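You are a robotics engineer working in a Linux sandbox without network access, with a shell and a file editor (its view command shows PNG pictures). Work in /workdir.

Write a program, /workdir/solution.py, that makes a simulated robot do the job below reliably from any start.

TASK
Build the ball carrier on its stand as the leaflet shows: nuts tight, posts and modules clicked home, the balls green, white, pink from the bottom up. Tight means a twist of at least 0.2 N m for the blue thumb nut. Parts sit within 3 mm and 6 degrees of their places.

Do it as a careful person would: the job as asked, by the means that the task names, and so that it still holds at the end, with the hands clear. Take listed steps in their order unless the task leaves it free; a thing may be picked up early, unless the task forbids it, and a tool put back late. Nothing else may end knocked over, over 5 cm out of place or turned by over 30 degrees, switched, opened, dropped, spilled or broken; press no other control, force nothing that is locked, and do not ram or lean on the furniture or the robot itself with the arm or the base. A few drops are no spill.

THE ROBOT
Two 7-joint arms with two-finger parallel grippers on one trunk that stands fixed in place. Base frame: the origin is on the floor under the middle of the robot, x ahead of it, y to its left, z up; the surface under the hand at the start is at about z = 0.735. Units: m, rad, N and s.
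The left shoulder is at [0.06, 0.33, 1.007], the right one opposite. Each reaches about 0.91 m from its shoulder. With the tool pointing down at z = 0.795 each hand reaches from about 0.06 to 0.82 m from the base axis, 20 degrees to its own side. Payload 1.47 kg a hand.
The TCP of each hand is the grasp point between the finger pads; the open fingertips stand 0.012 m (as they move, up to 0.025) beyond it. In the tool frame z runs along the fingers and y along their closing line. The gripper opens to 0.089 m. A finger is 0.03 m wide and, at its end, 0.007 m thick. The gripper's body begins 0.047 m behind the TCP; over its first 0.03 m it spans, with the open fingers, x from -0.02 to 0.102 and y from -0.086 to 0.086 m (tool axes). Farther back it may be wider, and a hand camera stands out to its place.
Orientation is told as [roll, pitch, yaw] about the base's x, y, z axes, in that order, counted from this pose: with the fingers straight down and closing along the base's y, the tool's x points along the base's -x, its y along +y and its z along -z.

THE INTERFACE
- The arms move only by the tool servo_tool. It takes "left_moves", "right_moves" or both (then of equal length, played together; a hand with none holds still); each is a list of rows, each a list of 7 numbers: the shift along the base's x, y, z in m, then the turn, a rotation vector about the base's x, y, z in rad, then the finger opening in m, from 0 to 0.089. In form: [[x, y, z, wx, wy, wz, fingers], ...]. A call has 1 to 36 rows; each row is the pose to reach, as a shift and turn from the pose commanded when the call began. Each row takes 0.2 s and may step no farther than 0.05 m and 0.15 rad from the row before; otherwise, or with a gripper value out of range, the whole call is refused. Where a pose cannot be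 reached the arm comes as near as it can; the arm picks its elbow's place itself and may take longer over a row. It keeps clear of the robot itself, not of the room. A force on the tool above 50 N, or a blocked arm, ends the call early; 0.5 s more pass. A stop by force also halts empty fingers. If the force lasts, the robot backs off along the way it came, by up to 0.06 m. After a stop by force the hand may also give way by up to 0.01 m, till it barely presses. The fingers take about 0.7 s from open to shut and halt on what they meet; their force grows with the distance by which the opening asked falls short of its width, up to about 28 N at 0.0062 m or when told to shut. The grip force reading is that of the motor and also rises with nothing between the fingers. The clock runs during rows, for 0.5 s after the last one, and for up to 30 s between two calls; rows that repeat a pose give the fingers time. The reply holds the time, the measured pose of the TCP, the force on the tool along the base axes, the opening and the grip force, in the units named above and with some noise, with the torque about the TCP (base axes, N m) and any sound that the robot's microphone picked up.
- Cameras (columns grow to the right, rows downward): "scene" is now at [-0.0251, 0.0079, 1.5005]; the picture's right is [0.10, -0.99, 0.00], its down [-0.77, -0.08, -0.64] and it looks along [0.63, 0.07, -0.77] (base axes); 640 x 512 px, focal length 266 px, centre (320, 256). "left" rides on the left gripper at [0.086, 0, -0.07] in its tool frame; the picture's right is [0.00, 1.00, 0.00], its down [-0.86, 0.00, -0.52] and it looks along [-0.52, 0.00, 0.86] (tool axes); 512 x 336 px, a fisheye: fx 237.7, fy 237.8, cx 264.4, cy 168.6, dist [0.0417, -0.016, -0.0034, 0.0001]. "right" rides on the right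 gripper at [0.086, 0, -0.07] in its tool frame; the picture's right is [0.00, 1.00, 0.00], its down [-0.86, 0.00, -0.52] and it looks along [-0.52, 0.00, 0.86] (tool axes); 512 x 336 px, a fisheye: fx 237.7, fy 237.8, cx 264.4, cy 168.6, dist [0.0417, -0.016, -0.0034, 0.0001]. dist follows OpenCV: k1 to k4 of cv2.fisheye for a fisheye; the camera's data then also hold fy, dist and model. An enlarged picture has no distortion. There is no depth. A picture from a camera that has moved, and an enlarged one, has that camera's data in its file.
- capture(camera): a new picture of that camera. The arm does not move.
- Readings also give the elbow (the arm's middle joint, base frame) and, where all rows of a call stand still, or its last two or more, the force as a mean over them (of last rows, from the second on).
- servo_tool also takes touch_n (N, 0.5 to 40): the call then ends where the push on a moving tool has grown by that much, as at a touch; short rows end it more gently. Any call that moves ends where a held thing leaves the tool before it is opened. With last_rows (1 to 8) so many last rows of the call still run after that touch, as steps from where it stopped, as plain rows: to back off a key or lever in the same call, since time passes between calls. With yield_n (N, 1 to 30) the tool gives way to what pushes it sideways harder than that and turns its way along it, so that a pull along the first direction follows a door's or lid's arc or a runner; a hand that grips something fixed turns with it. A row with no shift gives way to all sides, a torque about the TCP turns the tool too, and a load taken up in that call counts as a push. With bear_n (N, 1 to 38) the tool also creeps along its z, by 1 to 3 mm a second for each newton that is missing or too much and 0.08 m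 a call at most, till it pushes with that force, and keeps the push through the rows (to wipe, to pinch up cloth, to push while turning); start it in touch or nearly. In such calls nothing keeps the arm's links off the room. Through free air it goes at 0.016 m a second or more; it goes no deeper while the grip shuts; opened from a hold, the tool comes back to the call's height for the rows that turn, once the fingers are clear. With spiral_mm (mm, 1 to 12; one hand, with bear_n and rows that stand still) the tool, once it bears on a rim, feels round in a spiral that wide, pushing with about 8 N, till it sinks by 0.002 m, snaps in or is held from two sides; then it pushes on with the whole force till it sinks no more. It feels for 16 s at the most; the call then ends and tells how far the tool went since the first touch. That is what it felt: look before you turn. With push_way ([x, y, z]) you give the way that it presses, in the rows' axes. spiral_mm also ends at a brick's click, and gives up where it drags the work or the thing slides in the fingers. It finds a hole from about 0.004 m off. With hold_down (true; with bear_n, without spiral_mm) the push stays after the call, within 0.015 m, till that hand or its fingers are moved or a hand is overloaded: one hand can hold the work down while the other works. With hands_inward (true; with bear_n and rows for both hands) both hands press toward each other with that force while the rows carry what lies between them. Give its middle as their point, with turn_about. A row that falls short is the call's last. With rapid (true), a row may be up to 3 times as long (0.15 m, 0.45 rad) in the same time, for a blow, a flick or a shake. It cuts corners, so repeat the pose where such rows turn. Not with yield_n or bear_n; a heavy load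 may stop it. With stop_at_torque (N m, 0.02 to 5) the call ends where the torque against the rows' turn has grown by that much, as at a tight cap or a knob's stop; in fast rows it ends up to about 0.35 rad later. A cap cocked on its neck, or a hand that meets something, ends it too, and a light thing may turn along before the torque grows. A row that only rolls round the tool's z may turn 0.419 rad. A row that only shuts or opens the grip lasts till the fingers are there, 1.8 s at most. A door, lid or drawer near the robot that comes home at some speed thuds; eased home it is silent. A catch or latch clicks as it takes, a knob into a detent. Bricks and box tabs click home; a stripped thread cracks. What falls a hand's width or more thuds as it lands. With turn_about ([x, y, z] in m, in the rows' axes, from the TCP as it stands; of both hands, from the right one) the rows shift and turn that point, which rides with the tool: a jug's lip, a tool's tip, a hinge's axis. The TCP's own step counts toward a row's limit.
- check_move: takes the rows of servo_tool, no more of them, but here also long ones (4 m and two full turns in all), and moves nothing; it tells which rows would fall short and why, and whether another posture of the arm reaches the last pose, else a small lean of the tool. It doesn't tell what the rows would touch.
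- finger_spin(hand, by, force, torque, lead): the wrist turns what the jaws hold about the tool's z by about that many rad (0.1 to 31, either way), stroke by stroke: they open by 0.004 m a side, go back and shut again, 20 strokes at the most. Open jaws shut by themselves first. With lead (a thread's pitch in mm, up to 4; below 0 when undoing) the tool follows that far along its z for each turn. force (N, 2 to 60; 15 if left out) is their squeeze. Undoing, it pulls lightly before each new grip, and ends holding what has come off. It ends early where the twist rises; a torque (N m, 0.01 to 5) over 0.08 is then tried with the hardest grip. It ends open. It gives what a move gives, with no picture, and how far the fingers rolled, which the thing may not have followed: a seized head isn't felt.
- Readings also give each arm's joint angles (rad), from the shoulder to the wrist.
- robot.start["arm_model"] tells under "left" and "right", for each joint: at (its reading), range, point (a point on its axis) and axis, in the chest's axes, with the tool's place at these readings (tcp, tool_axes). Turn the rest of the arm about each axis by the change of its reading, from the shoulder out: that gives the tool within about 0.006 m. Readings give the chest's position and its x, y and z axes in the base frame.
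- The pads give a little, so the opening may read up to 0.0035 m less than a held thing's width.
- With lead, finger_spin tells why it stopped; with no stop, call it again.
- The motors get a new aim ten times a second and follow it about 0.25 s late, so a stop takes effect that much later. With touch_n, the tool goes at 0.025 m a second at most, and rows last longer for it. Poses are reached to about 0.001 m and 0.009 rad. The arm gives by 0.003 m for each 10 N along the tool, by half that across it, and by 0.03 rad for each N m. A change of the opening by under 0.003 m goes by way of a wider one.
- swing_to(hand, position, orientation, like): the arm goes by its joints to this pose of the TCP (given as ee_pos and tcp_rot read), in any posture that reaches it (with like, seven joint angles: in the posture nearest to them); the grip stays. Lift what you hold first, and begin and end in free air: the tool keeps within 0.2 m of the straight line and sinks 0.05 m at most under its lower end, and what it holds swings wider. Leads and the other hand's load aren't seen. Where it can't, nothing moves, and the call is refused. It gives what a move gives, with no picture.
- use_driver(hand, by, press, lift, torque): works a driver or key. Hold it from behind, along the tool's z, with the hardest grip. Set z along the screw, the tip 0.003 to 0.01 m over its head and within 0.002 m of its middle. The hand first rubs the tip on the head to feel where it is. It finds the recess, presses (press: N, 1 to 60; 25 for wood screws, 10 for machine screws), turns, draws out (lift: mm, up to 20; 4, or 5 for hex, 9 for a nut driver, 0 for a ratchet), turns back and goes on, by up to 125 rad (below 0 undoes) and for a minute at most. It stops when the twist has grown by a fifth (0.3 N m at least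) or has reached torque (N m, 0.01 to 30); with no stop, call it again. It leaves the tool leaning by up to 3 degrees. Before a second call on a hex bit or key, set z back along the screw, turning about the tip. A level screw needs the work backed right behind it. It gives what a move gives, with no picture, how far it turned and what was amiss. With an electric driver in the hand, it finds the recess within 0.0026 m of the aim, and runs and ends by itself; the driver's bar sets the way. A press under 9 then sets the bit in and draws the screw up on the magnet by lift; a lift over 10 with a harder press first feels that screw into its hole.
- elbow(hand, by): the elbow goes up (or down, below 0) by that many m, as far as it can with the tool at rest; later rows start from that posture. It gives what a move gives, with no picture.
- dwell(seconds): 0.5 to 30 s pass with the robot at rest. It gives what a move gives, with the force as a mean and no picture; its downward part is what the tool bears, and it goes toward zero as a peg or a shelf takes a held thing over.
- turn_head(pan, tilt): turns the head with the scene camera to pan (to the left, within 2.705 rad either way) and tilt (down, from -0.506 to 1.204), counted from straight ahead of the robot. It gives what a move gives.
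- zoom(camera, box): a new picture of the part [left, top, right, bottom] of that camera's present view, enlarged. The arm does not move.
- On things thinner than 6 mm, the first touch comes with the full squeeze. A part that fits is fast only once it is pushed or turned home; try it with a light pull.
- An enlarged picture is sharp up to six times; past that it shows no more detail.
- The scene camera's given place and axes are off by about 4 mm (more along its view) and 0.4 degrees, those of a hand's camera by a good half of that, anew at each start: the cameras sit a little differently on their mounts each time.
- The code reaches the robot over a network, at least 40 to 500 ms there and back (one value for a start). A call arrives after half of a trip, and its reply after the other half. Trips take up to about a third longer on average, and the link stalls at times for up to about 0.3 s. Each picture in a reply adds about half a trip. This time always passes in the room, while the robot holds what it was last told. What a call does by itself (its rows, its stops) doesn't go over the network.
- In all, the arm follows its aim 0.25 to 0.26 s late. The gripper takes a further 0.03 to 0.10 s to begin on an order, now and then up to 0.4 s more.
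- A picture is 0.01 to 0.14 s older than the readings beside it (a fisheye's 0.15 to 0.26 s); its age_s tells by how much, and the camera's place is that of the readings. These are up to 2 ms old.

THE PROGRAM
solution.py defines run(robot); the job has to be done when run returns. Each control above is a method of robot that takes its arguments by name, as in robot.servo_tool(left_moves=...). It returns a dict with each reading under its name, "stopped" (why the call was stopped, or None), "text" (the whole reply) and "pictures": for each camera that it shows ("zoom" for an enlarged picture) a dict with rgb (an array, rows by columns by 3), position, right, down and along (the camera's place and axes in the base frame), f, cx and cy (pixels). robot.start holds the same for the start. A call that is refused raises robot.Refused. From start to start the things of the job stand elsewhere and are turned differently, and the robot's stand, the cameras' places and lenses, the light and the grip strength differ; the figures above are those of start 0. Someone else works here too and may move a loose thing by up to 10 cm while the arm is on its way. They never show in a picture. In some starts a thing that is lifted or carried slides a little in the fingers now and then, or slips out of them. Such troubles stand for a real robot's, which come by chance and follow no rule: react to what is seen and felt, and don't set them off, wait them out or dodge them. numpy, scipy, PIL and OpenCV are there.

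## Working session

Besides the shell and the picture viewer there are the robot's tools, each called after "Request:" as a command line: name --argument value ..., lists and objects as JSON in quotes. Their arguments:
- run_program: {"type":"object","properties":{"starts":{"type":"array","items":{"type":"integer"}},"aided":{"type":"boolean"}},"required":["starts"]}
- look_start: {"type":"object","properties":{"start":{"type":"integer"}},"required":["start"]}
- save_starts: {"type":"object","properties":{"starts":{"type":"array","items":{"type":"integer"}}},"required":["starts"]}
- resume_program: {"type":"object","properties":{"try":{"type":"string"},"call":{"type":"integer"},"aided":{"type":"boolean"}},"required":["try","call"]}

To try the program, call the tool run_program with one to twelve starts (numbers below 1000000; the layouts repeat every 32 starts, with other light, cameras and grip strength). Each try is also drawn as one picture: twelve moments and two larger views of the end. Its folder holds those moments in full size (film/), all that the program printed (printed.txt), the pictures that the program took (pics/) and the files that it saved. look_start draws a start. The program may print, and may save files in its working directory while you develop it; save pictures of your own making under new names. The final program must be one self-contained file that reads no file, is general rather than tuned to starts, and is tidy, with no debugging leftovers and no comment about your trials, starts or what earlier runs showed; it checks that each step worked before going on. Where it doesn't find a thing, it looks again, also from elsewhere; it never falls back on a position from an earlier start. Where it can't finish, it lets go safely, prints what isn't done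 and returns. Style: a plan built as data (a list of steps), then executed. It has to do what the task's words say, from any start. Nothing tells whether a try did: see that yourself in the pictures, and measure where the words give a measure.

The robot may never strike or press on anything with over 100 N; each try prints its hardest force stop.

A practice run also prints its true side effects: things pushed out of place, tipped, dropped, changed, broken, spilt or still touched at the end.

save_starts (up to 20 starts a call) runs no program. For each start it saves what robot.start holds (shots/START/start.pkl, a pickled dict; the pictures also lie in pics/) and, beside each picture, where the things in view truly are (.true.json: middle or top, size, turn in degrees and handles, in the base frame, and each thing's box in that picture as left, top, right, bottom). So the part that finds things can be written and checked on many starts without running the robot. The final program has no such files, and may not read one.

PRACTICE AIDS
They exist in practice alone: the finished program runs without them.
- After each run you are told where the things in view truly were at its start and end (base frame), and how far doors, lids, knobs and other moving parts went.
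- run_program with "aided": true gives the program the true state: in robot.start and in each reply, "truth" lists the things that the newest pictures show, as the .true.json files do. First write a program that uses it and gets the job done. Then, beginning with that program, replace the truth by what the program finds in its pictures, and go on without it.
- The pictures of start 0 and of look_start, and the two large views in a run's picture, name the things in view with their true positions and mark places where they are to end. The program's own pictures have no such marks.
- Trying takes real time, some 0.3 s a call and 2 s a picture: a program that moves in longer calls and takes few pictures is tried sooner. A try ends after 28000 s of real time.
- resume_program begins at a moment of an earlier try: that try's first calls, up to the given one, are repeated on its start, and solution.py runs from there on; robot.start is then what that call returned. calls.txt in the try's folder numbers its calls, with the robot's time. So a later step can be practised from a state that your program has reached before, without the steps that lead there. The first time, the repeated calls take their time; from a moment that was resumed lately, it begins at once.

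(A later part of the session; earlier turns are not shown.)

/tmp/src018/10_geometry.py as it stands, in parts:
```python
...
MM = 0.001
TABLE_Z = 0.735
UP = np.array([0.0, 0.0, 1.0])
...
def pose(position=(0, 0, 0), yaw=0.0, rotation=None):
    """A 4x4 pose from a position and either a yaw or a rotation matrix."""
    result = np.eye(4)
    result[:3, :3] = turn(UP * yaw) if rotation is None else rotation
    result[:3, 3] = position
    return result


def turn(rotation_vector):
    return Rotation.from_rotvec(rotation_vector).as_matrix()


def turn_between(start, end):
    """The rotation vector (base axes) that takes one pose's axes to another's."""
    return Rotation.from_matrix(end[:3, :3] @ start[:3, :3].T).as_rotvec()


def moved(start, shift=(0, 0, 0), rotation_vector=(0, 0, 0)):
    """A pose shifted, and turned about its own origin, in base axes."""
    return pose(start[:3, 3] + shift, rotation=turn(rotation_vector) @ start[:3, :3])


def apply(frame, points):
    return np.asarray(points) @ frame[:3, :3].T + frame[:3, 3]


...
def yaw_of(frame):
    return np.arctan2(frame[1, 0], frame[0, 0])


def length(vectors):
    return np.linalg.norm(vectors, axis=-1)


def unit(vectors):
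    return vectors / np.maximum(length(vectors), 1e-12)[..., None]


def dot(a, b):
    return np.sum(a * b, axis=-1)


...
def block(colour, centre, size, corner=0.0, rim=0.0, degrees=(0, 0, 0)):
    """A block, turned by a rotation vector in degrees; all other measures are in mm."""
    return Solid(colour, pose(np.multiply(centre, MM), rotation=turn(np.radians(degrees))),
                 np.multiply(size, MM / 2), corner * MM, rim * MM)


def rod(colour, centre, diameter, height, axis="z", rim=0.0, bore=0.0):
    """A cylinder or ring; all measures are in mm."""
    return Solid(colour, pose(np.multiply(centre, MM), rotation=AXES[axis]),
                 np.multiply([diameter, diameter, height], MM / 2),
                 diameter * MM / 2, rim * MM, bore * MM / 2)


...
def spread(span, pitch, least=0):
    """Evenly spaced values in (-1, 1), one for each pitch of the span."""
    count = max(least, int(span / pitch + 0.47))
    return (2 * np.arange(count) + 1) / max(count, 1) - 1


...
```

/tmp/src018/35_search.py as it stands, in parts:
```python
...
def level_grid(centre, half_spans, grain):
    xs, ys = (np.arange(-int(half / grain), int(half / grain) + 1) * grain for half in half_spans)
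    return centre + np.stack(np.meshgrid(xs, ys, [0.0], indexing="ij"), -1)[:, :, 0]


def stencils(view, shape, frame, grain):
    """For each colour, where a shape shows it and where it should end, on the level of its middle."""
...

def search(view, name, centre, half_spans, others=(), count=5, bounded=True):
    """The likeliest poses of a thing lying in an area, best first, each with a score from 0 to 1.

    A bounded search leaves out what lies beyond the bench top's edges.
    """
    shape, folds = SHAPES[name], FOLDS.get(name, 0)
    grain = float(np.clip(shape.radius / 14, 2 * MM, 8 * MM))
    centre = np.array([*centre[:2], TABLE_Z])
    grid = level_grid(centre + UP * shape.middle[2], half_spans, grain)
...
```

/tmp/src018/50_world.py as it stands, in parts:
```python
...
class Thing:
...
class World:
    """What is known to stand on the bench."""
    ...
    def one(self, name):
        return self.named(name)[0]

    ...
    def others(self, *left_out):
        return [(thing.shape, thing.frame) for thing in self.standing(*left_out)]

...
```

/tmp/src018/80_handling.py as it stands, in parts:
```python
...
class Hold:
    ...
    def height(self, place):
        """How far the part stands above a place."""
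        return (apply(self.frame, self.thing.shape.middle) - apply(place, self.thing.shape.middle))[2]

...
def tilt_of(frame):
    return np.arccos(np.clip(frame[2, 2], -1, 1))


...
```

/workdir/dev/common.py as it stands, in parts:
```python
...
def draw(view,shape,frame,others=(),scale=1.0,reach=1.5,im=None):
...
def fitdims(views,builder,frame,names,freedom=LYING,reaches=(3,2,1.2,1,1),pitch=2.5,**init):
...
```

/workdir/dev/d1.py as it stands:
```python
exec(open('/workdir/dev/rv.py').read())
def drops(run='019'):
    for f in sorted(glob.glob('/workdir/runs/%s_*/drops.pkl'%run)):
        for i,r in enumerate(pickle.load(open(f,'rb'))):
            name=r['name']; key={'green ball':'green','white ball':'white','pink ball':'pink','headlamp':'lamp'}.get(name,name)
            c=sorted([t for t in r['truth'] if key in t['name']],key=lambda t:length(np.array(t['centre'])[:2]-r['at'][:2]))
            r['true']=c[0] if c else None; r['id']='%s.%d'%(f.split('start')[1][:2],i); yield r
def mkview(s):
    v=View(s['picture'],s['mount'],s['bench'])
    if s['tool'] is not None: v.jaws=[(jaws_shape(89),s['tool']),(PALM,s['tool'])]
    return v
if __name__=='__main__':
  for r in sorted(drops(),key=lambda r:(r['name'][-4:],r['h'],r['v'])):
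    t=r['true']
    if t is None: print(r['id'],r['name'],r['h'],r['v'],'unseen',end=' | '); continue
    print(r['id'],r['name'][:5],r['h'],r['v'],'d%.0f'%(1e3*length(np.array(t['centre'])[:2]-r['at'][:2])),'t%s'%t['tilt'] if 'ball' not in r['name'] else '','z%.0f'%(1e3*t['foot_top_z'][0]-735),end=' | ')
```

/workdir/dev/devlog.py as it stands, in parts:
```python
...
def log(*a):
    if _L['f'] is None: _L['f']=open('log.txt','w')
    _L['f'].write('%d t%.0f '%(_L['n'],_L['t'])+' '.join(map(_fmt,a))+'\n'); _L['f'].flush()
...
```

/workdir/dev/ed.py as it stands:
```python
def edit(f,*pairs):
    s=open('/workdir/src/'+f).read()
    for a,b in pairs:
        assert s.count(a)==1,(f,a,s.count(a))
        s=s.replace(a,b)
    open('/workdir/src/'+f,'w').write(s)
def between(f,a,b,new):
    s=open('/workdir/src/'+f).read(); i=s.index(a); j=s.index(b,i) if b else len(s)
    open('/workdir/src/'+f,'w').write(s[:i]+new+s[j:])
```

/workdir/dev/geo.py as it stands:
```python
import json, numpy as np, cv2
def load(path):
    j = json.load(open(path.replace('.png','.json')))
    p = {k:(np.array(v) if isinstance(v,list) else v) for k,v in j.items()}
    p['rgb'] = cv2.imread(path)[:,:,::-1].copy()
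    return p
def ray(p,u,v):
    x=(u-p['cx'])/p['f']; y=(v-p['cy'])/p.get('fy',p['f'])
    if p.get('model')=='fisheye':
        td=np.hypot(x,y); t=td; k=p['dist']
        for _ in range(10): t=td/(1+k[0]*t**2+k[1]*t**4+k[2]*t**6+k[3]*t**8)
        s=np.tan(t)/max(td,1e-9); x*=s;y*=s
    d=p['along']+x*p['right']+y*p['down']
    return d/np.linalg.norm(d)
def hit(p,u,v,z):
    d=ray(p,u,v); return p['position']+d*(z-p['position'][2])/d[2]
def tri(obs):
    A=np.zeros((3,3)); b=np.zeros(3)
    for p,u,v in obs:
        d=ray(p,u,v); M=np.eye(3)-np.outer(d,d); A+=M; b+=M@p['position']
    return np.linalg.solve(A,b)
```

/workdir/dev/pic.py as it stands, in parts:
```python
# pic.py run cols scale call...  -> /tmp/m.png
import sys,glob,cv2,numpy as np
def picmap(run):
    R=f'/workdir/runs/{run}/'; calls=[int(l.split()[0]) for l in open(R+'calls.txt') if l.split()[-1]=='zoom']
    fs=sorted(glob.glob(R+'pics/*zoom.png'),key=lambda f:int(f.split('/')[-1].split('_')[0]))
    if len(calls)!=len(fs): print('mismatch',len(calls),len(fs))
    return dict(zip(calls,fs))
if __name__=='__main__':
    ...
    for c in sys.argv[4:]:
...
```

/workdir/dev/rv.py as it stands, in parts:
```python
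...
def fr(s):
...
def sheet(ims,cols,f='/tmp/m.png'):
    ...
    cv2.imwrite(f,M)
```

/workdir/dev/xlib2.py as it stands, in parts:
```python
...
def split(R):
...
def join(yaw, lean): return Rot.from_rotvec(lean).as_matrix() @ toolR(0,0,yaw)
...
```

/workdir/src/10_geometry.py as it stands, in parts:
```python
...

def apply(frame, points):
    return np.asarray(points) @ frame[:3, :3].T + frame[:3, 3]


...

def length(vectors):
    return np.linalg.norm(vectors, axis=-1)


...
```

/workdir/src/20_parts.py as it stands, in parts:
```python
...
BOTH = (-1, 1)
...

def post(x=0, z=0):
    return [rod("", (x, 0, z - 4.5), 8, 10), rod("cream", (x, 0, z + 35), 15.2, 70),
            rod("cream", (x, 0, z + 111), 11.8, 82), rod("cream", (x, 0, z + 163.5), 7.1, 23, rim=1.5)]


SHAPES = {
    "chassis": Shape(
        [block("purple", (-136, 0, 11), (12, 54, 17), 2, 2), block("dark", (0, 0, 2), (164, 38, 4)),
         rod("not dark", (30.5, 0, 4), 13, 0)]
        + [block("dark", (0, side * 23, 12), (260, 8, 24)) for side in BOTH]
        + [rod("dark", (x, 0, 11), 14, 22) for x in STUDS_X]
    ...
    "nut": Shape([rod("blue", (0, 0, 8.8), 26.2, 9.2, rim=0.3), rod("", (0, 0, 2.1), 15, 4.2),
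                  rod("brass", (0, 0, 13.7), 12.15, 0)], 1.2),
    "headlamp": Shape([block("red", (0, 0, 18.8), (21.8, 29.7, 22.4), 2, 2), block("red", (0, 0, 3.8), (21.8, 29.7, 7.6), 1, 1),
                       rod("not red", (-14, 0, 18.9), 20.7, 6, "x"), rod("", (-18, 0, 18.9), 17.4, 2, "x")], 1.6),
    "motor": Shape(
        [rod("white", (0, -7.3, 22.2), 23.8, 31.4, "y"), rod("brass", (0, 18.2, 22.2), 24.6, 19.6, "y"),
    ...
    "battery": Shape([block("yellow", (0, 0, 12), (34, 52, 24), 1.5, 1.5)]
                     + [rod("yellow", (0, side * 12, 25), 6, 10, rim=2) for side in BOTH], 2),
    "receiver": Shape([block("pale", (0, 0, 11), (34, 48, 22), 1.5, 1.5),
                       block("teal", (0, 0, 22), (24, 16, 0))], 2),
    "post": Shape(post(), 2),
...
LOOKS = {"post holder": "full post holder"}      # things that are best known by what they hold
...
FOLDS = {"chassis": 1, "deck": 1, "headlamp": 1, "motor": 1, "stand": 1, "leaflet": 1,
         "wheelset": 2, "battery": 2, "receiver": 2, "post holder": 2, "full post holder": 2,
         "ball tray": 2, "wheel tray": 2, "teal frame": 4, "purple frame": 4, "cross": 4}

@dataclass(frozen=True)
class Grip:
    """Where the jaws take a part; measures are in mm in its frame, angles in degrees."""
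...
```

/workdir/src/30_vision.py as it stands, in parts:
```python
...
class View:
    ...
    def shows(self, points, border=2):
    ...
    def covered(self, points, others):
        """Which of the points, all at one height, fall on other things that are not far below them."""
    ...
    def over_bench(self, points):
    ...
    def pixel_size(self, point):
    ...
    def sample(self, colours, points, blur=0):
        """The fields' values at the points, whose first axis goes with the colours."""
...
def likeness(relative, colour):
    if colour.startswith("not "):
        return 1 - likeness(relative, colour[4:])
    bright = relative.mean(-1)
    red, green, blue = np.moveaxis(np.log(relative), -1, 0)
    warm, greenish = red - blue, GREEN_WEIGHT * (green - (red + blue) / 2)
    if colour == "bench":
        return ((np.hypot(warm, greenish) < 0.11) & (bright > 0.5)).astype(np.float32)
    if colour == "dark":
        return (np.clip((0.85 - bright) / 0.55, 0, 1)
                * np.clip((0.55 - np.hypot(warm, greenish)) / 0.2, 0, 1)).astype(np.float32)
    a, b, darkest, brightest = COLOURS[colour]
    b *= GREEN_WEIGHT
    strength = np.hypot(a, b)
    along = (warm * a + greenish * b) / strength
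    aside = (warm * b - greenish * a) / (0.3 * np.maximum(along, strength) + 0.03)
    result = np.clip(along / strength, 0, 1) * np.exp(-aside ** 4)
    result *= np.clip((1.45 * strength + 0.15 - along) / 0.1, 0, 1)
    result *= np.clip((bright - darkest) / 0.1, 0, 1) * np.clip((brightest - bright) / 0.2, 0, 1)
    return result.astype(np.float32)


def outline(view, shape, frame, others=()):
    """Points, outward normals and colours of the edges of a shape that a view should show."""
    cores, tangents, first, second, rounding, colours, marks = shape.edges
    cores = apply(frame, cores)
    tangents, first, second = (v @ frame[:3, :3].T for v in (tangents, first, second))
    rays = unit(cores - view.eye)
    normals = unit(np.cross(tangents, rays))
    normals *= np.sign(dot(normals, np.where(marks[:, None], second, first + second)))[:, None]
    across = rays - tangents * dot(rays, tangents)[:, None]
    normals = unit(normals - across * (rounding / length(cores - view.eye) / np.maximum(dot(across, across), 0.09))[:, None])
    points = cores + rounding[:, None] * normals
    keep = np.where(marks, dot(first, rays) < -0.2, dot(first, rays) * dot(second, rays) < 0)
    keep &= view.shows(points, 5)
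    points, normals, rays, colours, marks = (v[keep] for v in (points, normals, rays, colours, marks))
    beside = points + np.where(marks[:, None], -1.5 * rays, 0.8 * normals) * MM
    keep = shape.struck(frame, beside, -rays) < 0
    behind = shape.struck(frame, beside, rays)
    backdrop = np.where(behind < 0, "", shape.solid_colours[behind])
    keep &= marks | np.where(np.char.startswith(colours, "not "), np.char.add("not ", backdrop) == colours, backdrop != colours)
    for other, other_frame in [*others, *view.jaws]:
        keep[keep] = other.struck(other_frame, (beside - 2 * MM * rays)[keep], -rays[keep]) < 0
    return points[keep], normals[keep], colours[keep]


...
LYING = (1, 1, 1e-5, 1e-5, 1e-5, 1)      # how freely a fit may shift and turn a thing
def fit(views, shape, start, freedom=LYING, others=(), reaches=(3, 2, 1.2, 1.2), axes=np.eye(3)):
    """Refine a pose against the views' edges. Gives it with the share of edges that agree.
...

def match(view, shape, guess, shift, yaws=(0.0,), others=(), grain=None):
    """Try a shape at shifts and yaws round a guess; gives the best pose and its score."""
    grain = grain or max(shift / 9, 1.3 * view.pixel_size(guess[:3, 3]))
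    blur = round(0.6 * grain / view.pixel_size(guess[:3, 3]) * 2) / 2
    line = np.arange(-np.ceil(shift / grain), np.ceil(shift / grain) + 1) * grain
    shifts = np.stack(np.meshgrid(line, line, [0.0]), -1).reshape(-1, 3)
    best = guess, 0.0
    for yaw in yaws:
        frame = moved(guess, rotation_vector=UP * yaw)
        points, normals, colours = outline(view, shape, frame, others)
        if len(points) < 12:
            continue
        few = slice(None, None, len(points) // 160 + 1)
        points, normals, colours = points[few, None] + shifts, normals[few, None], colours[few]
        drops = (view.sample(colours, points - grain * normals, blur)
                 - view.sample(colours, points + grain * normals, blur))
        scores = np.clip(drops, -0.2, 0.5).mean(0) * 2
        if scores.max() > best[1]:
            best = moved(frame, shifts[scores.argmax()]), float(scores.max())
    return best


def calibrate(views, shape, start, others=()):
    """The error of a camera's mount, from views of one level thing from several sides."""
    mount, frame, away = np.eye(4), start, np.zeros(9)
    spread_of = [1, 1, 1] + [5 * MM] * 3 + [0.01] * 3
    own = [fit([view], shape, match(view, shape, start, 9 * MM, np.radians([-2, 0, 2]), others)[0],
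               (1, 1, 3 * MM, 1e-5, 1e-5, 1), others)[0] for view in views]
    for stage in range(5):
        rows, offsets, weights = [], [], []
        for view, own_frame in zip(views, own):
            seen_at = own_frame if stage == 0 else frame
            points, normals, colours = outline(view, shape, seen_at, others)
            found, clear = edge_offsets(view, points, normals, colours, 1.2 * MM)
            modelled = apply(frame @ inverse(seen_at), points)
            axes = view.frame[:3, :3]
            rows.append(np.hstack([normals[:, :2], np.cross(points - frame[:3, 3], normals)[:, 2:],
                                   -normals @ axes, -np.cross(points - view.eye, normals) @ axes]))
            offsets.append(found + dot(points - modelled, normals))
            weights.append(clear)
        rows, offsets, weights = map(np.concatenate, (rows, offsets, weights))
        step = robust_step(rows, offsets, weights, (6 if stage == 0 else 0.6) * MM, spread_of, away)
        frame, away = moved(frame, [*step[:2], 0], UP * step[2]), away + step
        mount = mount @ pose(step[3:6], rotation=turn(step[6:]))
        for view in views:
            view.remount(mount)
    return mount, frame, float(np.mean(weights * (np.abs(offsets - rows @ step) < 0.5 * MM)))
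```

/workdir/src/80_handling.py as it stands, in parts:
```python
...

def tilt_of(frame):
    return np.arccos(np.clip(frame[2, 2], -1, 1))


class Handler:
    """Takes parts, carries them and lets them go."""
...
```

View /tmp/m.png

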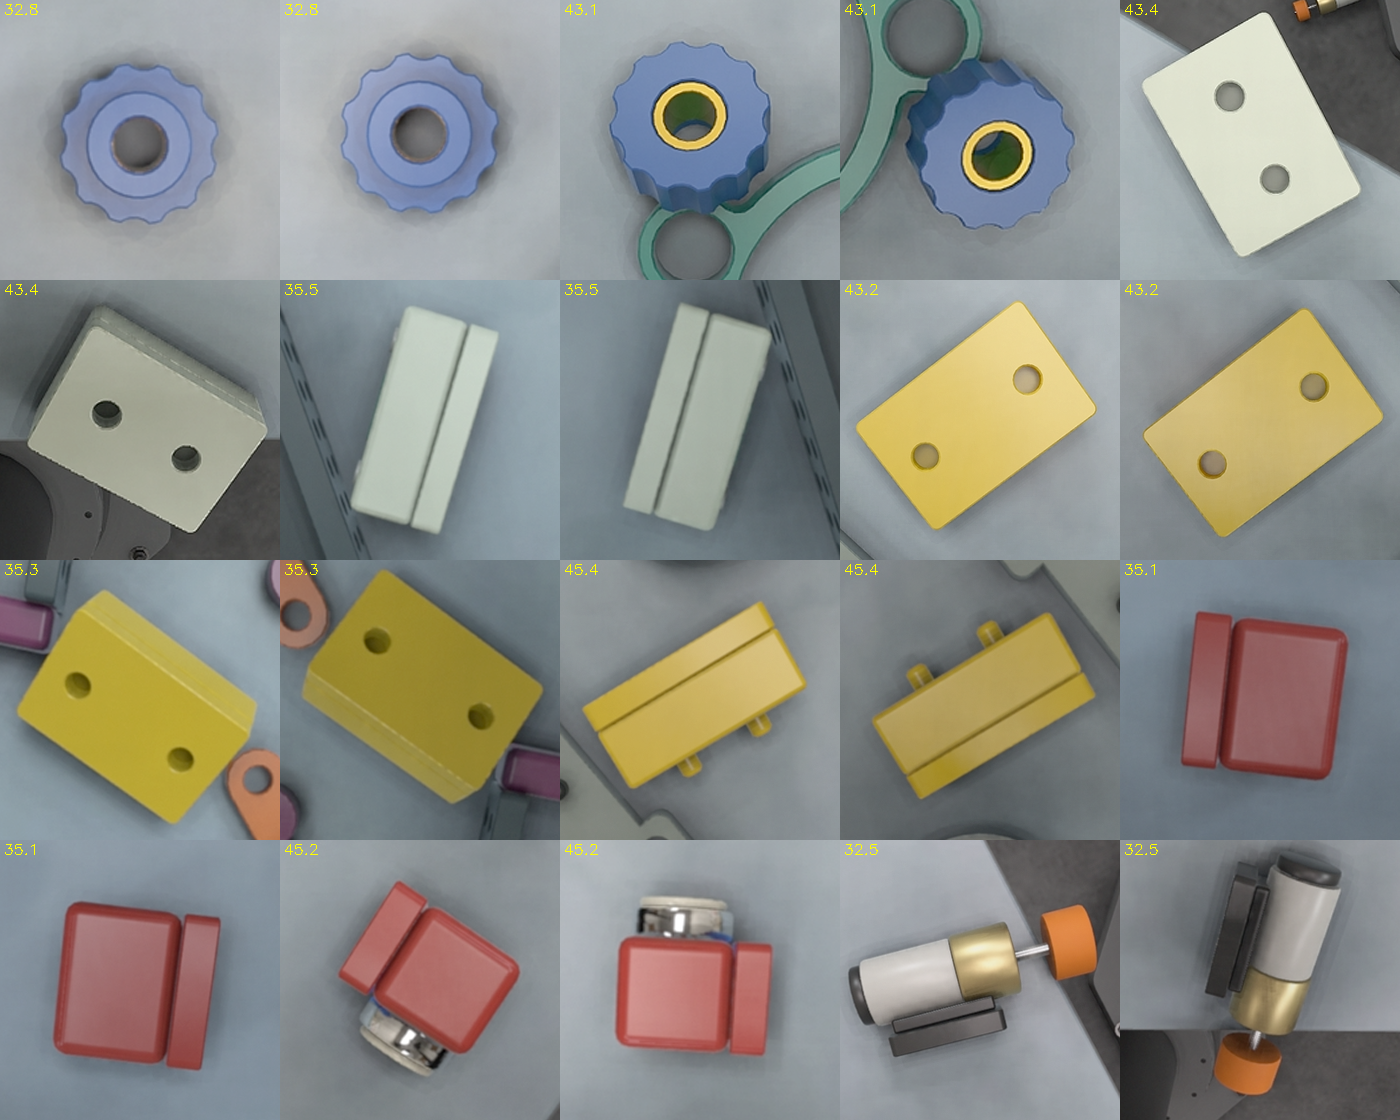

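```bash
cd /workdir && cat > dev/verstat.py <<'E'
exec(open('/workdir/dev/rv.py').read())
import collections
S=collections.defaultdict(list)
for R in sorted(glob.glob('/workdir/runs/%s_*/log.txt'%sys.argv[1])):
    for l in open(R):
        w=l.split()
        if w[2]=='MOVE': name=re.search(r'MOVE (.*) (left|right)',l).group(1)
        if w[2]==sys.argv[2]:
            f=[fr(s) for s in re.findall(r'\[([^]]*)\]',l)]; sh=float(re.search(r' (\d\.\d\d) \[',l).group(1)); m=SHAPES[name].middle
            d=apply(f[0],m)-apply(f[1],m)
            S[name].append('%.2f/%.0f,%.0f,%.0f'%(sh,length(d[:2])/MM,d[2]/MM,np.degrees(length(turn_between(f[1],f[0])))) if len(sys.argv)<4 else '%.2f'%sh)
for k,v in S.items(): print(k,' '.join(sorted(v)[:14]))
E
python dev/verstat.py 018 verify; python dev/verstat.py 018 sight s;  python dev/verstat.py 018 inspect s
```

```text
chassis 0.53/1,0,1 0.62/1,0,0 0.65/0,-0,1 0.65/0,0,0 0.65/1,0,1 0.65/1,0,1 0.66/1,0,1 0.68/1,1,0 0.69/0,0,0 0.75/1,0,1 0.77/0,0,1
wheelset 0.59/1,1,0 0.69/1,0,0 0.69/1,1,0 0.70/1,-0,0 0.70/1,0,0 0.71/1,2,1 0.76/0,0,0 0.76/0,0,0 0.76/1,1,0 0.76/1,1,1 0.77/0,0,0 0.77/2,1,0 0.78/1,1,0 0.80/0,0,0
deck 0.74/1,0,1 0.93/1,0,0 0.94/0,-0,0 0.94/1,0,0 0.94/1,0,0 0.95/0,-0,0 0.96/0,-0,0 0.96/1,-0,0 0.96/1,0,0 0.96/1,0,0 0.97/1,-0,1
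nut 0.59/3,-3,2 0.62/3,-2,2 0.63/2,-1,1 0.66/2,-3,1 0.74/1,-2,2 0.76/1,-3,1 0.76/3,-1,1 0.78/2,-3,0 0.79/2,-2,1 0.79/2,-3,1 0.80/1,-2,1 0.80/2,-1,1 0.80/2,-2,0 0.81/3,-2,0
headlamp 0.75/2,2,0 0.75/2,3,2 0.76/3,5,1 0.83/4,5,3 0.84/1,2,2 0.85/1,2,1 0.85/2,2,2 0.85/2,2,2 0.86/1,2,2 0.86/2,3,2
motor 0.64/0,-0,1 0.64/2,-3,8 0.74/2,-2,2 0.76/0,-0,0 0.78/0,-0,1 0.79/1,-0,0 0.80/1,-1,2 0.81/1,-0,1 0.82/1,-1,0 0.85/1,-1,2
battery 0.94/0,0,3 0.97/1,-0,2 0.99/1,-1,1 0.99/1,-1,1 0.99/1,-1,2 0.99/1,-2,3 1.00/0,-1,1 1.00/1,-0,0 1.00/1,-0,0 1.00/1,-1,1
receiver 0.96/0,-0,1 0.98/0,0,1 0.99/0,-0,1 0.99/1,0,1 1.00/0,-0,1 1.00/0,-0,1 1.00/0,0,1 1.00/1,0,1 1.00/1,1,1
post 0.60/1,1,1 0.64/0,4,1 0.64/1,3,1 0.65/5,29,2 0.68/2,-0,2 0.69/2,6,2 0.70/1,4,1 0.72/1,-2,2 0.74/3,5,2 0.76/2,5,1 0.79/1,-0,2 0.80/2,4,1 0.81/0,4,1 0.82/0,3,1
teal frame 0.72/1,1,1 0.74/1,1,0 0.76/0,1,0 0.77/1,1,1 0.79/1,1,0 0.79/1,1,1 0.80/1,1,0 0.82/1,1,1
purple frame 0.73/0,1,1 0.76/0,1,1 0.82/1,1,0 0.86/0,0,0 0.87/0,0,0 0.88/1,0,0 0.89/0,0,0
green ball 0.63/2,-1,1 0.74/1,2,0 0.74/3,-1,1 0.76/1,2,0 0.86/1,1,0 0.86/1,1,0 0.91/1,2,0
white ball 0.00/0,0,0 0.00/0,0,0 0.50/10,-16,4 0.70/4,-8,1 0.85/3,-9,1 0.96/3,-7,1
pink ball 0.11/2,-1,1 0.44/8,-4,3 0.57/6,-0,2 0.58/7,1,3 0.77/9,-7,3 1.00/7,-0,3
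cross 0.76/0,0,0 0.88/1,-0,1 0.89/1,-1,1 0.90/1,0,1 0.93/0,-0,0 0.93/0,-0,1
chassis 0.61 0.62 0.69 0.71 0.71 0.74 0.74 0.74 0.75 0.77 0.78
wheelset 0.69 0.73 0.75 0.77 0.78 0.81 0.81 0.81 0.82 0.83 0.83 0.83 0.83 0.83
deck 0.60 0.63 0.65 0.69 0.73 0.73 0.74 0.75 0.76 0.77 0.81
nut 0.69 0.70 0.78 0.79 0.80 0.81 0.82 0.83 0.85 0.85 0.86 0.86 0.87 0.89
headlamp 0.08 0.21 0.22 0.22 0.23 0.26 0.30 0.32 0.40 0.44 0.46 0.48 0.49 0.53
motor 0.39 0.44 0.44 0.44 0.45 0.46 0.47 0.47 0.48 0.48 0.49 0.49 0.49 0.49
battery 0.34 0.34 0.34 0.46 0.47 0.47 0.47 0.48 0.48 0.48 0.48 0.49 0.50 0.51
receiver 0.58 0.64 0.76 0.79 0.81 0.81 0.85 0.86 0.87 0.88 0.90 0.90 0.90 0.92
post 0.72 0.76 0.78 0.78 0.79 0.80 0.81 0.82 0.82 0.83 0.83 0.84 0.84 0.84
teal frame 0.80 0.81 0.82 0.85 0.86 0.87 0.88 0.88 0.89 0.89 0.90 0.91
purple frame 0.69 0.70 0.76 0.77 0.78 0.78 0.79 0.80 0.81 0.83 0.84 0.84 0.85 0.88
green ball 0.68 0.77 0.80 0.83 0.88 0.88 0.89
white ball 0.70 0.72 0.82 0.82 0.86 0.86
pink ball 0.73 0.80 0.83 0.84 0.87 0.90
cross 0.71 0.75 0.77 0.77 0.77 0.79 0.79 0.80 0.81 0.81 0.82 0.86 0.87Traceback (most recent call last):
  File "/workdir/dev/verstat.py", line 9, in <module>
    f=[fr(s) for s in re.findall(r'\[([^]]*)\]',l)]; sh=float(re.search(r' (\d\.\d\d) \[',l).group(1)); m=SHAPES[name].middle
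                                                              ^^^^^^^^^^^^^^^^^^^^^^^^^^^^^^^^^^^^
AttributeError: 'NoneType' object has no attribute 'group'
```

```bash
cd /workdir && grep -n "verify 0.65" runs/018_*/log.txt | cut -c1-160; grep -h "^[0-9]* t[0-9]* inspect" runs/018_*/log.txt | sed -E 's/^[0-9]+ t[0-9]+ inspect ([a-z ]+) ([0-9.]+) .*/\1:\2/' | sort | awk -F: '{c[$1]++; if(c[$1]<=8) s[$1]=s[$1]" "$2} END{for(k in s) print k, c[k], s[k]}'; grep -B14 -h "verify 0.65" runs/018_start7/log.txt | cut -c1-200 | tail -15
```

```text
runs/018_start15/log.txt:221:443 t1184 verify 0.65 [699.3 158.1 84.6 y-89.3 t-1.7,0.6] [698.1 156.1 56.0 y-89.3]
runs/018_start18/log.txt:16:58 t156 verify 0.65 [524.4 108.9 22.1 y-90.2 t-0.2,-0.2] [524.4 108.9 22.0 y-90.5]
runs/018_start3/log.txt:44:128 t312 verify 0.65 [522.9 58.1 22.4 y-89.5 t0.0,0.3] [522.6 57.1 22.0 y-90.1]
runs/018_start33/log.txt:25:74 t196 verify 0.65 [622.3 209.4 22.3 y-89.9 t0.0,0.2] [622.8 208.4 22.0 y-90.4]
runs/018_start5/log.txt:36:117 t294 verify 0.65 [521.9 9.4 21.9 y-90.7 t0.1,0.5] [521.7 9.1 22.0 y-90.7]
battery 23  0 0.86 0.88 0.89 0.90 0.90 0.90 0.91
wheelset 29  0.60 0.61 0.62 0.64 0.65 0.66 0.67 0.69
cross 7  0.52 0.72 0.75 0.78 0.81 0.82 0.85
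white ball 10  0.93 0.93 0.94 0.95 0.95 0.95 0.95 0.95
nut 33  0.50 0.55 0.56 0.59 0.66 0.68 0.70 0.71
pink ball 7  0.84 0.94 0.95 0.95 0.96 0.97 1.00
motor 18  0.58 0.59 0.63 0.66 0.71 0.73 0.73 0.73
green ball 8  0.91 0.92 0.94 0.94 0.95 0.95 0.96 1.00
deck 17  0.57 0.90 0.94 0.95 0.95 0.96 0.96 0.96
headlamp 36  0.66 0.68 0.68 0.68 0.69 0.69 0.69 0.71
receiver 11  0.69 0.76 0.78 0.78 0.80 0.80 0.81 0.81
teal frame 9  0.62 0.66 0.69 0.74 0.75 0.76 0.79 0.80
purple frame 15  0.62 0.64 0.70 0.71 0.74 0.74 0.74 0.78
post 37  0.29 0.70 0.78 0.82 0.82 0.84 0.88 0.90
chassis 11  0.43 0.46 0.48 0.54 0.54 0.55 0.55 0.56
```

```bash
cd /workdir && cat > /tmp/e.py <<'E'
exec(open('/workdir/dev/ed.py').read())
edit('10_geometry.py',
("""def apply(frame, points):""","""def turned(start, pivot, rotation_vector):
    \"\"\"A pose turned, in base axes, about a point given in its own frame.\"\"\"
    arm = start[:3, :3] @ pivot
    return moved(start, arm - turn(rotation_vector) @ arm, rotation_vector)


def apply(frame, points):"""),
("""def length(vectors):""","""def tilt_of(frame):
    return np.arccos(np.clip(frame[2, 2], -1, 1))


def length(vectors):"""),
("""AXES = {"z": np.eye(3), "y\"""","""AXES = {"z": np.eye(3), "-z": turn([np.pi, 0, 0]), "y\""""))
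edit('80_handling.py',("""def tilt_of(frame):
    return np.arccos(np.clip(frame[2, 2], -1, 1))


""",""))
edit('20_parts.py',
("""def post(x=0, z=0):""","""def module_marks(x, y, sockets):
    \"\"\"The seam above a module's base plate, and the two sockets under it.\"\"\"
    return ([block("shade", (side * x / 2, 0, 7.6), (0.8, y - 6, 0), degrees=(0, side * 90, 0)) for side in BOTH]
            + [block("shade", (0, side * y / 2, 7.6), (x - 6, 0.8, 0), degrees=(-side * 90, 0, 0)) for side in BOTH]
            + [rod("shade", (0, side * sockets, 0), 6.4, 0, "-z") for side in BOTH])


def post(x=0, z=0):"""),
("""rod("brass", (0, 0, 13.7), 12.15, 0)], 1.2),""","""rod("brass", (0, 0, 13.7), 12.15, 0), rod("not blue", (0, 0, 0), 8.8, 0, "-z")], 1.2),"""),
("""rod("", (-18, 0, 18.9), 17.4, 2, "x")], 1.6),""","""rod("", (-18, 0, 18.9), 17.4, 2, "x")]
                      + module_marks(21.8, 29.7, 8), 1.6),"""),
("""rim=2) for side in BOTH], 2),
    "receiver\"""","""rim=2) for side in BOTH] + module_marks(34, 52, 16), 2),
    "receiver\""""),
("""(24, 16, 0))], 2),""","""(24, 16, 0))] + module_marks(34, 48, 12), 2),"""),
("""@dataclass(frozen=True)
class Grip:""","""# How a part that has fallen may lie, as turns from upright in degrees; the others stay upright.
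UPRIGHT, FLIPPED, ON_SIDE, ON_END = (0, 0, 0), (180, 0, 0), (0, 90, 0), (90, 0, 0)
RESTS = {
    "nut": (UPRIGHT, ON_SIDE, FLIPPED),
    "headlamp": (UPRIGHT, ON_SIDE, (0, -90, 0), ON_END, (-90, 0, 0), FLIPPED),
    "motor": (UPRIGHT, ON_SIDE, (0, -90, 0)),
    "battery": (UPRIGHT, ON_SIDE, ON_END, FLIPPED),
    "receiver": (UPRIGHT, ON_SIDE, ON_END, FLIPPED),
    "post": (ON_SIDE, (0, 70, 0), (0, 110, 0), (0, 40, 0)),
}


@lru_cache(maxsize=None)
def resting(name, rest):
    \"\"\"The pose of a thing that lies in that way with its middle over the origin.\"\"\"
    shape, axes = SHAPES[name], turn(np.radians(rest))
    return pose([*-(axes @ shape.middle)[:2], -(shape.skin @ axes[2]).min()], rotation=axes)


def folds_of(name, frame):
    \"\"\"How often a thing at that pose looks the same in a full turn about the vertical.\"\"\"
    return FOLDS.get(name, 0) if abs(frame[2, 2]) > 0.9 else 1


@dataclass(frozen=True)
class Grip:"""))
edit('30_vision.py',
("""    bright = relative.mean(-1)
""","""    bright = relative.mean(-1)
    if colour == "shade":
        return -np.log(bright).astype(np.float32)
"""),
("""    keep &= view.shows(points, 5)
""","""    keep &= (colours != "shade") | (dot(first, rays) < -0.6) & (view.pixel_size(frame[:3, 3]) < 0.5 * MM)
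    keep &= view.shows(points, 5)
"""))
between('30_vision.py','def match(','def calibrate(','''def contrast(view, shape, frame, shifts, others, grain):
    """For each shift of a shape, how well its edges part its colours from the rest, from 0 to 1."""
    points, normals, colours = outline(view, shape, frame, others)
    few = np.flatnonzero(colours != "shade")[::len(points) // 160 + 1]
    if len(few) < 12:
        return np.zeros(len(shifts))
    blur = round(0.6 * grain / view.pixel_size(frame[:3, 3]) * 2) / 2
    points, normals, colours = points[few, None] + shifts, normals[few, None], colours[few]
    drops = view.sample(colours, points - grain * normals, blur) - view.sample(colours, points + grain * normals, blur)
    return np.clip(drops, -0.2, 0.5).mean(0) * 2


def match(view, shape, guess, shift, yaws=(0.0,), others=()):
    """The best pose among level shifts and yaws round a guess."""
    grain = max(shift / 9, 1.3 * view.pixel_size(guess[:3, 3]))
    line = np.arange(-np.ceil(shift / grain), np.ceil(shift / grain) + 1) * grain
    shifts = np.stack(np.meshgrid(line, line, [0.0]), -1).reshape(-1, 3)
    frames = [turned(guess, shape.middle, UP * yaw) for yaw in yaws]
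    scores = np.array([contrast(view, shape, frame, shifts, others, grain) for frame in frames])
    row, column = np.unravel_index(scores.argmax(), scores.shape)
    return moved(frames[row], shifts[column]) if scores.max() > 0 else guess


''')
edit('30_vision.py',("np.radians([-2, 0, 2]), others)[0],","np.radians([-2, 0, 2]), others),"))
between('35_search.py','def search(',None,'''def grain_of(shape):
    return float(np.clip(shape.radius / 14, 2 * MM, 8 * MM))


def yaw_pitch(shape):
    return np.pi / (8 if shape.radius < 0.06 else 20)


def peaks(view, name, centre, half_spans, count, rest=UPRIGHT, heeded=None):
    """Rough poses, best first and with scores, of a thing that rests on the centre's level.

    heeded tells of points which of them are to be looked at.
    """
    shape, lying = SHAPES[name], resting(name, rest)
    grain, folds = grain_of(shape), folds_of(name, lying)
    middle = apply(lying, shape.middle)
    grid = level_grid(centre + middle, half_spans, grain)
    open_to_view = view.shows(grid) & (heeded(grid) if heeded else True)
    yaws = np.arange(0, 2 * np.pi / folds, yaw_pitch(shape)) if folds else [0.0]
    fields, scores = {}, []
    for yaw in yaws:
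        total = np.zeros(grid.shape[:2], np.float32)
        for colour, stencil in stencils(view, shape, pose(centre, yaw) @ lying, grain).items():
            if colour not in fields:
                fields[colour] = view.sample(np.full(len(grid), colour), grid, 1) * open_to_view
            total += cv2.filter2D(fields[colour], -1, stencil, borderType=cv2.BORDER_CONSTANT)
        scores.append(total)
    best_yaw, scores = np.argmax(scores, 0), np.max(scores, 0)
    cells = np.argwhere((scores >= cv2.dilate(scores, np.ones((11, 11)))) & (scores > 0.12))
    return [(pose(grid[cell] - middle, yaws[best_yaw[cell]]) @ lying, float(scores[cell]))
            for cell in sorted(map(tuple, cells), key=lambda cell: -scores[cell])[:count]]


def both_ways(name, frame):
    """A pose, and the same turned end for end where that looks different."""
    ways = (0, np.pi) if folds_of(name, frame) == 1 else (0,)
    return [turned(frame, SHAPES[name].middle, UP * yaw) for yaw in ways]


def search(view, name, centre, half_spans, others=(), count=5, bounded=True):
    """The likeliest poses of a thing that stands upright in an area, best first, with scores from 0 to 1.

    A bounded search leaves out what lies beyond the bench top's edges.
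    """
    def heeded(grid):
        return ~view.covered(grid, others) & (view.over_bench(grid - UP * shape.middle[2]) if bounded else True)

    shape, found = SHAPES[name], []
    for peak, score in peaks(view, name, np.array([*centre[:2], TABLE_Z]), half_spans, count, UPRIGHT, heeded):
        frame, share = max((locate(view, LOOKS.get(name, name), guess, 4 * grain_of(shape), yaw_pitch(shape), others)
                            for guess in both_ways(name, peak)), key=lambda tried: tried[1])
        found.append((frame, float(np.sqrt(share * score))))
    return sorted(found, key=lambda one: -one[1])


def locate(view, name, guess, shift, angle, others=(), freedom=LYING):
    """The pose of a thing that lies within that shift and angle of a guess, and how well it fits."""
    shape = SHAPES[name]
    guess = match(view, shape, guess, shift, angle * spread(1, 1, 5) if folds_of(name, guess) else [0], others)
    reach = max(view.pixel_size(guess[:3, 3]) / MM, 0.8)
    return fit([view], shape, guess, freedom, others, np.array([3.5, 2.2, 1.5, 1.5]) * reach)


FREE = (0.02, 0.02, 0.02, 0.5, 0.5, 0.5)        # the freedom of a thing that may lie in any way


def sketches(views, name, point, span):
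    """Rough poses, best first, of a thing that lies near a point in any way and at any height."""
    shape, found = SHAPES[name], []
    grain = grain_of(shape)
    for view, rest, level in product(views, RESTS.get(name, [UPRIGHT]), (0, 0.05)):
        for peak, _ in peaks(view, name, np.array([*point[:2], TABLE_Z + level]), (span, span), 2, rest):
            ray = unit(view.eye - apply(peak, shape.middle))
            shifts = np.arange(-0.024 if level else 0, 0.04 + level, grain)[:, None] * ray
            for frame in both_ways(name, peak):
                scores = sum(contrast(each, shape, frame, shifts, (), 1.2 * grain) for each in views)
                found.append((scores.max(), rest, moved(frame, shifts[scores.argmax()])))
    kept = []
    for _, rest, frame in sorted(found, key=lambda one: -one[0]):
        alike = [other for other_rest, other in kept if other_rest == rest]
        if len(alike) < 5 and all(length(apply(frame, shape.hull) - apply(other, shape.hull)).max() > 2 * grain
                                  for other in alike):
            kept.append((rest, frame))
    return [frame for _, frame in kept]


def reconstruct(views, name, guesses, others, possible):
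    """The pose, in all six degrees, that best explains several views; with its share of agreeing edges."""
    shape = SHAPES[name]
    reaches = [*np.array([2.5, 1.8, 1.2]) * grain_of(shape) / MM, 2, 1.2, 1.2]

    def refined(guess):
        frame = fit(views, shape, guess, FREE, (), reaches[:3])[0]
        frame, share = fit(views, shape, frame, FREE, others, reaches[2:])
        edges = sum(len(outline(view, shape, frame, others)[0]) for view in views)
        return edges * (share - 0.4) if possible(frame) else -np.inf, frame, share

    tried = sorted(map(refined, guesses), key=lambda one: -one[0])
    for angle in (0.4, 0.2) if not name.endswith("ball") else ():
        tried += [refined(turned(frame, shape.middle, turn(UP * yaw) @ [angle, 0, 0]))
                  for _, frame, _ in tried[:2] for yaw in np.arange(4) * np.pi / 2 + yaw_of(frame)]
        tried.sort(key=lambda one: -one[0])
    return tried[0][1:] if tried and tried[0][0] > 0 else (None, 0.0)
''')
E
python /tmp/e.py && cat > dev/d2.py <<'E'
exec(open('/workdir/dev/d1.py').read().split("if __name__")[0])
import time
def log(*a): pass
if __name__=='__main__':
  ims=[]
  for r in drops():
    if not re.search(sys.argv[1],r['id']+r['name']) or len(r['views'])<2: continue
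    t=r['true']; name=r['name']; sh=SHAPES[name]
    if t and t['foot_top_z'][0]<0.7: continue
    w=World(); w.things=[Thing(*x) for x in r['world']]
    p=np.array(t['centre']) if t else np.array([*r['at'][:2],TABLE_Z])
    views=[mkview(s) for s in r['views']]; t0=time.time()
    g=sketches(views,name,p+[0.01,-0.01,0],sh.radius+0.05); t1=time.time()
    f,share=reconstruct(views,name,g,w.others(),lambda f:apply(f,sh.skin)[:,2].min()>TABLE_Z-3*MM)
    if f is None: print(r['id'],name,'none',len(g)); f=pose(p)
    else: print(r['id'],name,len(g),'%.2f'%share,'d',(apply(f,sh.middle)-p)/MM,'tilt %.0f'%np.degrees(tilt_of(f)),t and t['tilt'],'low %.1f'%((apply(f,sh.skin)[:,2].min()-TABLE_Z)/MM),'%.0f+%.0fs'%(t1-t0,time.time()-t1),flush=True)
    im=draw(views[0],sh,f,w.others(),0.6); cv2.putText(im,r['id'],(3,14),0,0.5,(0,255,255),1); ims.append(im[:240,:310])
  sheet(ims,5,'/tmp/m%s.png'%sys.argv[2])
E
(python dev/d2.py 'nut|head|motor|post' 1 > /tmp/o1 2>&1 &  python dev/d2.py 'batt|rece|cross|wheel' 2 > /tmp/o2 2>&1; wait); sort -k2,2 /tmp/o1 /tmp/o2
```

```text
32.4 battery 19 0.96 d [-1.49  1.03 -0.15] tilt 4 0 low -1.2 3+6s
35.3 battery 17 0.95 d [-0.5   1.04  0.79] tilt 159 158 low 1.3 2+6s
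37.3 battery 18 1.00 d [ 1.    0.7  -0.06] tilt 2 0 low -0.6 3+8s
39.4 battery 18 0.92 d [1.76 1.18 1.89] tilt 89 90 low -0.1 3+5s
43.2 battery 18 0.92 d [ 0.1  -1.55  1.43] tilt 179 180 low 1.2 2+6s
45.4 battery 18 0.89 d [ 0.01  1.77 -0.19] tilt 88 90 low -1.8 3+6s
49.4 battery 20 0.85 d [ 0.99 -0.95  0.07] tilt 89 90 low -0.3 3+5s
32.11 cross 5 0.72 d [-14.67  77.07  12.16] tilt 0 None low 0.0 0+4s
35.8 cross 4 0.83 d [-0.21 -0.49  2.12] tilt 2 0 low 0.3 0+4s
37.10 cross 2 0.74 d [ 1.09 -0.34  1.22] tilt 2 0 low 0.1 0+5s
39.9 cross 5 0.81 d [0.92 0.81 2.35] tilt 2 0 low 0.7 0+6s
41.2 cross 4 0.82 d [-0.54 -0.67  2.15] tilt 1 0 low 1.3 0+6s
49.9 cross 2 0.80 d [0.28 0.   2.16] tilt 2 0 low 0.9 0+3s
35.1 headlamp 30 0.93 d [-0.07 -1.15  0.3 ] tilt 90 90 low 0.2 5+8s
37.2 headlamp 30 0.92 d [ 6.74  4.65 -0.38] tilt 0 0 low -0.4 6+9s
45.2 headlamp 30 0.98 d [ 0.13 -7.61 -1.01] tilt 94 90 low -2.2 5+7s
49.2 headlamp 30 0.83 d [-0.7   1.08 -1.52] tilt 7 0 low -2.8 5+6s
32.5 motor 15 0.72 d [ 1.71 -0.1   1.06] tilt 88 89 low 0.1 7+7s
37.4 motor 15 0.68 d [0.39 0.31 1.  ] tilt 88 89 low 9.9 7+7s
32.1 nut 11 0.76 d [ 0.84  0.1  -0.38] tilt 176 180 low -0.9 2+5s
32.8 nut 15 0.73 d [-0.81  0.25  0.72] tilt 177 180 low 0.2 2+4s
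35.6 nut 12 0.75 d [-1.42  0.89 -0.59] tilt 177 180 low -1.0 1+4s
39.1 nut 13 0.73 d [-0.92 -0.14  0.71] tilt 4 0 low 0.5 2+3s
43.1 nut 13 0.73 d [ 0.2  -1.22  0.49] tilt 24 24 low 1.3 1+4s
43.6 nut 12 0.77 d [-0.17 -1.31 -0.73] tilt 176 180 low -1.4 2+4s
45.1 nut 12 0.80 d [-1.14 -0.08  0.11] tilt 176 180 low -0.4 2+3s
45.7 nut 12 0.76 d [-1.76  1.13 -0.48] tilt 175 180 low -1.3 1+4s
49.1 nut 12 0.73 d [ 1.16 -0.07  0.48] tilt 2 0 low 0.6 1+3s
32.9 post 20 0.89 d [12.16 51.35 18.4 ] tilt 92 None low 10.3 9+8s
35.7 post 20 0.92 d [77.07 38.43 20.89] tilt 82 None low 2.1 8+6s
37.8 post 20 0.90 d [-1.23 23.01 15.07] tilt 92 None low 6.2 9+8s
39.7 post 20 0.93 d [29.8  64.38 11.13] tilt 91 None low 3.9 8+7s
43.7 post 20 0.96 d [-19.62  46.69  17.43] tilt 86 None low 4.0 7+7s
45.8 post 20 0.92 d [69.28 56.17 15.45] tilt 95 None low 4.3 9+8s
49.7 post 20 0.95 d [21.49 21.79 10.09] tilt 91 None low 2.8 7+7s
32.6 receiver 18 0.83 d [-1.23  0.3   2.02] tilt 174 180 low 0.5 2+5s
35.5 receiver 18 0.91 d [0.58 2.09 3.35] tilt 89 90 low 0.4 2+4s
37.5 receiver 20 1.00 d [ 0.45 -0.54  0.35] tilt 0 0 low 0.3 3+6s
43.4 receiver 18 0.82 d [ 0.11 -1.83  1.99] tilt 179 180 low 1.6 3+4s
45.5 receiver 20 0.89 d [-0.25  0.08  3.73] tilt 173 180 low 1.2 3+5s
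49.5 receiver 20 1.00 d [ 1.17 -0.2   0.39] tilt 14 14 low 1.4 3+6s
32.10 wheelset 5 0.89 d [12.23 56.83 28.71] tilt 22 None low 0.1 2+4s
39.8 wheelset 5 0.65 d [0.73 0.28 0.01] tilt 1 58 low -0.0 2+5s
43.8 wheelset 5 0.87 d [ 0.34 -0.96  0.31] tilt 11 168 low 0.4 2+5s
49.8 wheelset 5 0.90 d [ 0.56  1.39 -0.28] tilt 36 6 low -0.1 2+5s
```

```bash
cd /workdir && cat > /tmp/a.py <<'E'
exec(open('/workdir/dev/d2.py').read().split("if __name__")[0])
G=[];F=[];ims=[]
for r in drops():
    if r['name']!='post' or len(r['views'])<3: continue
    w=World(); w.things=[Thing(*x) for x in r['world']]; sh=SHAPES['post']
    views=[mkview(s) for s in r['views']]; p=np.array([*r['at'][:2],TABLE_Z])
    f,share=reconstruct(views,'post',sketches(views,'post',p,0.14),w.others(),lambda f:apply(f,sh.skin)[:,2].min()>TABLE_Z-3*MM)
    G.append(views);F.append(f)
pickle.dump(F,open('/tmp/F.pkl','wb'))
def b(d1=15.2,d2=11.8,d3=7.1,h2=152.,h3=175.,dp=8.,hp=9.5):
    return [rod("cream",(0,0,-hp/2),dp,hp),rod("cream",(0,0,35),d1,70),rod("cream",(0,0,(70+h2)/2),d2,h2-70),rod("cream",(0,0,(h2+h3)/2),d3,h3-h2,rim=1.5)]
sh,F=fitdims(G,b,F,['d1','d2','d3','h2','h3','dp','hp'],FREE,(2,1.2,1,1),2)
for views,f in zip(G,F):
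    print((apply(f,[[0,0,0],[0,0,175*MM]])[:,2]-TABLE_Z)/MM)
    ims.append(draw(views[0],sh,f,(),0.75))
sheet(ims[:6],3)
E
python /tmp/a.py 2>&1 | cut -c1-200
```

```text
Traceback (most recent call last):
  File "/tmp/a.py", line 1, in <module>
    exec(open('/workdir/dev/d2.py').read().split("if __name__")[0])
    ~~~~^^^^^^^^^^^^^^^^^^^^^^^^^^^^^^^^^^^^^^^^^^^^^^^^^^^^^^^^^^^
  File "<string>", line 1
    exec(open('/workdir/dev/d1.py').read().split("
                                                 ^
SyntaxError: unterminated string literal (detected at line 1)
```

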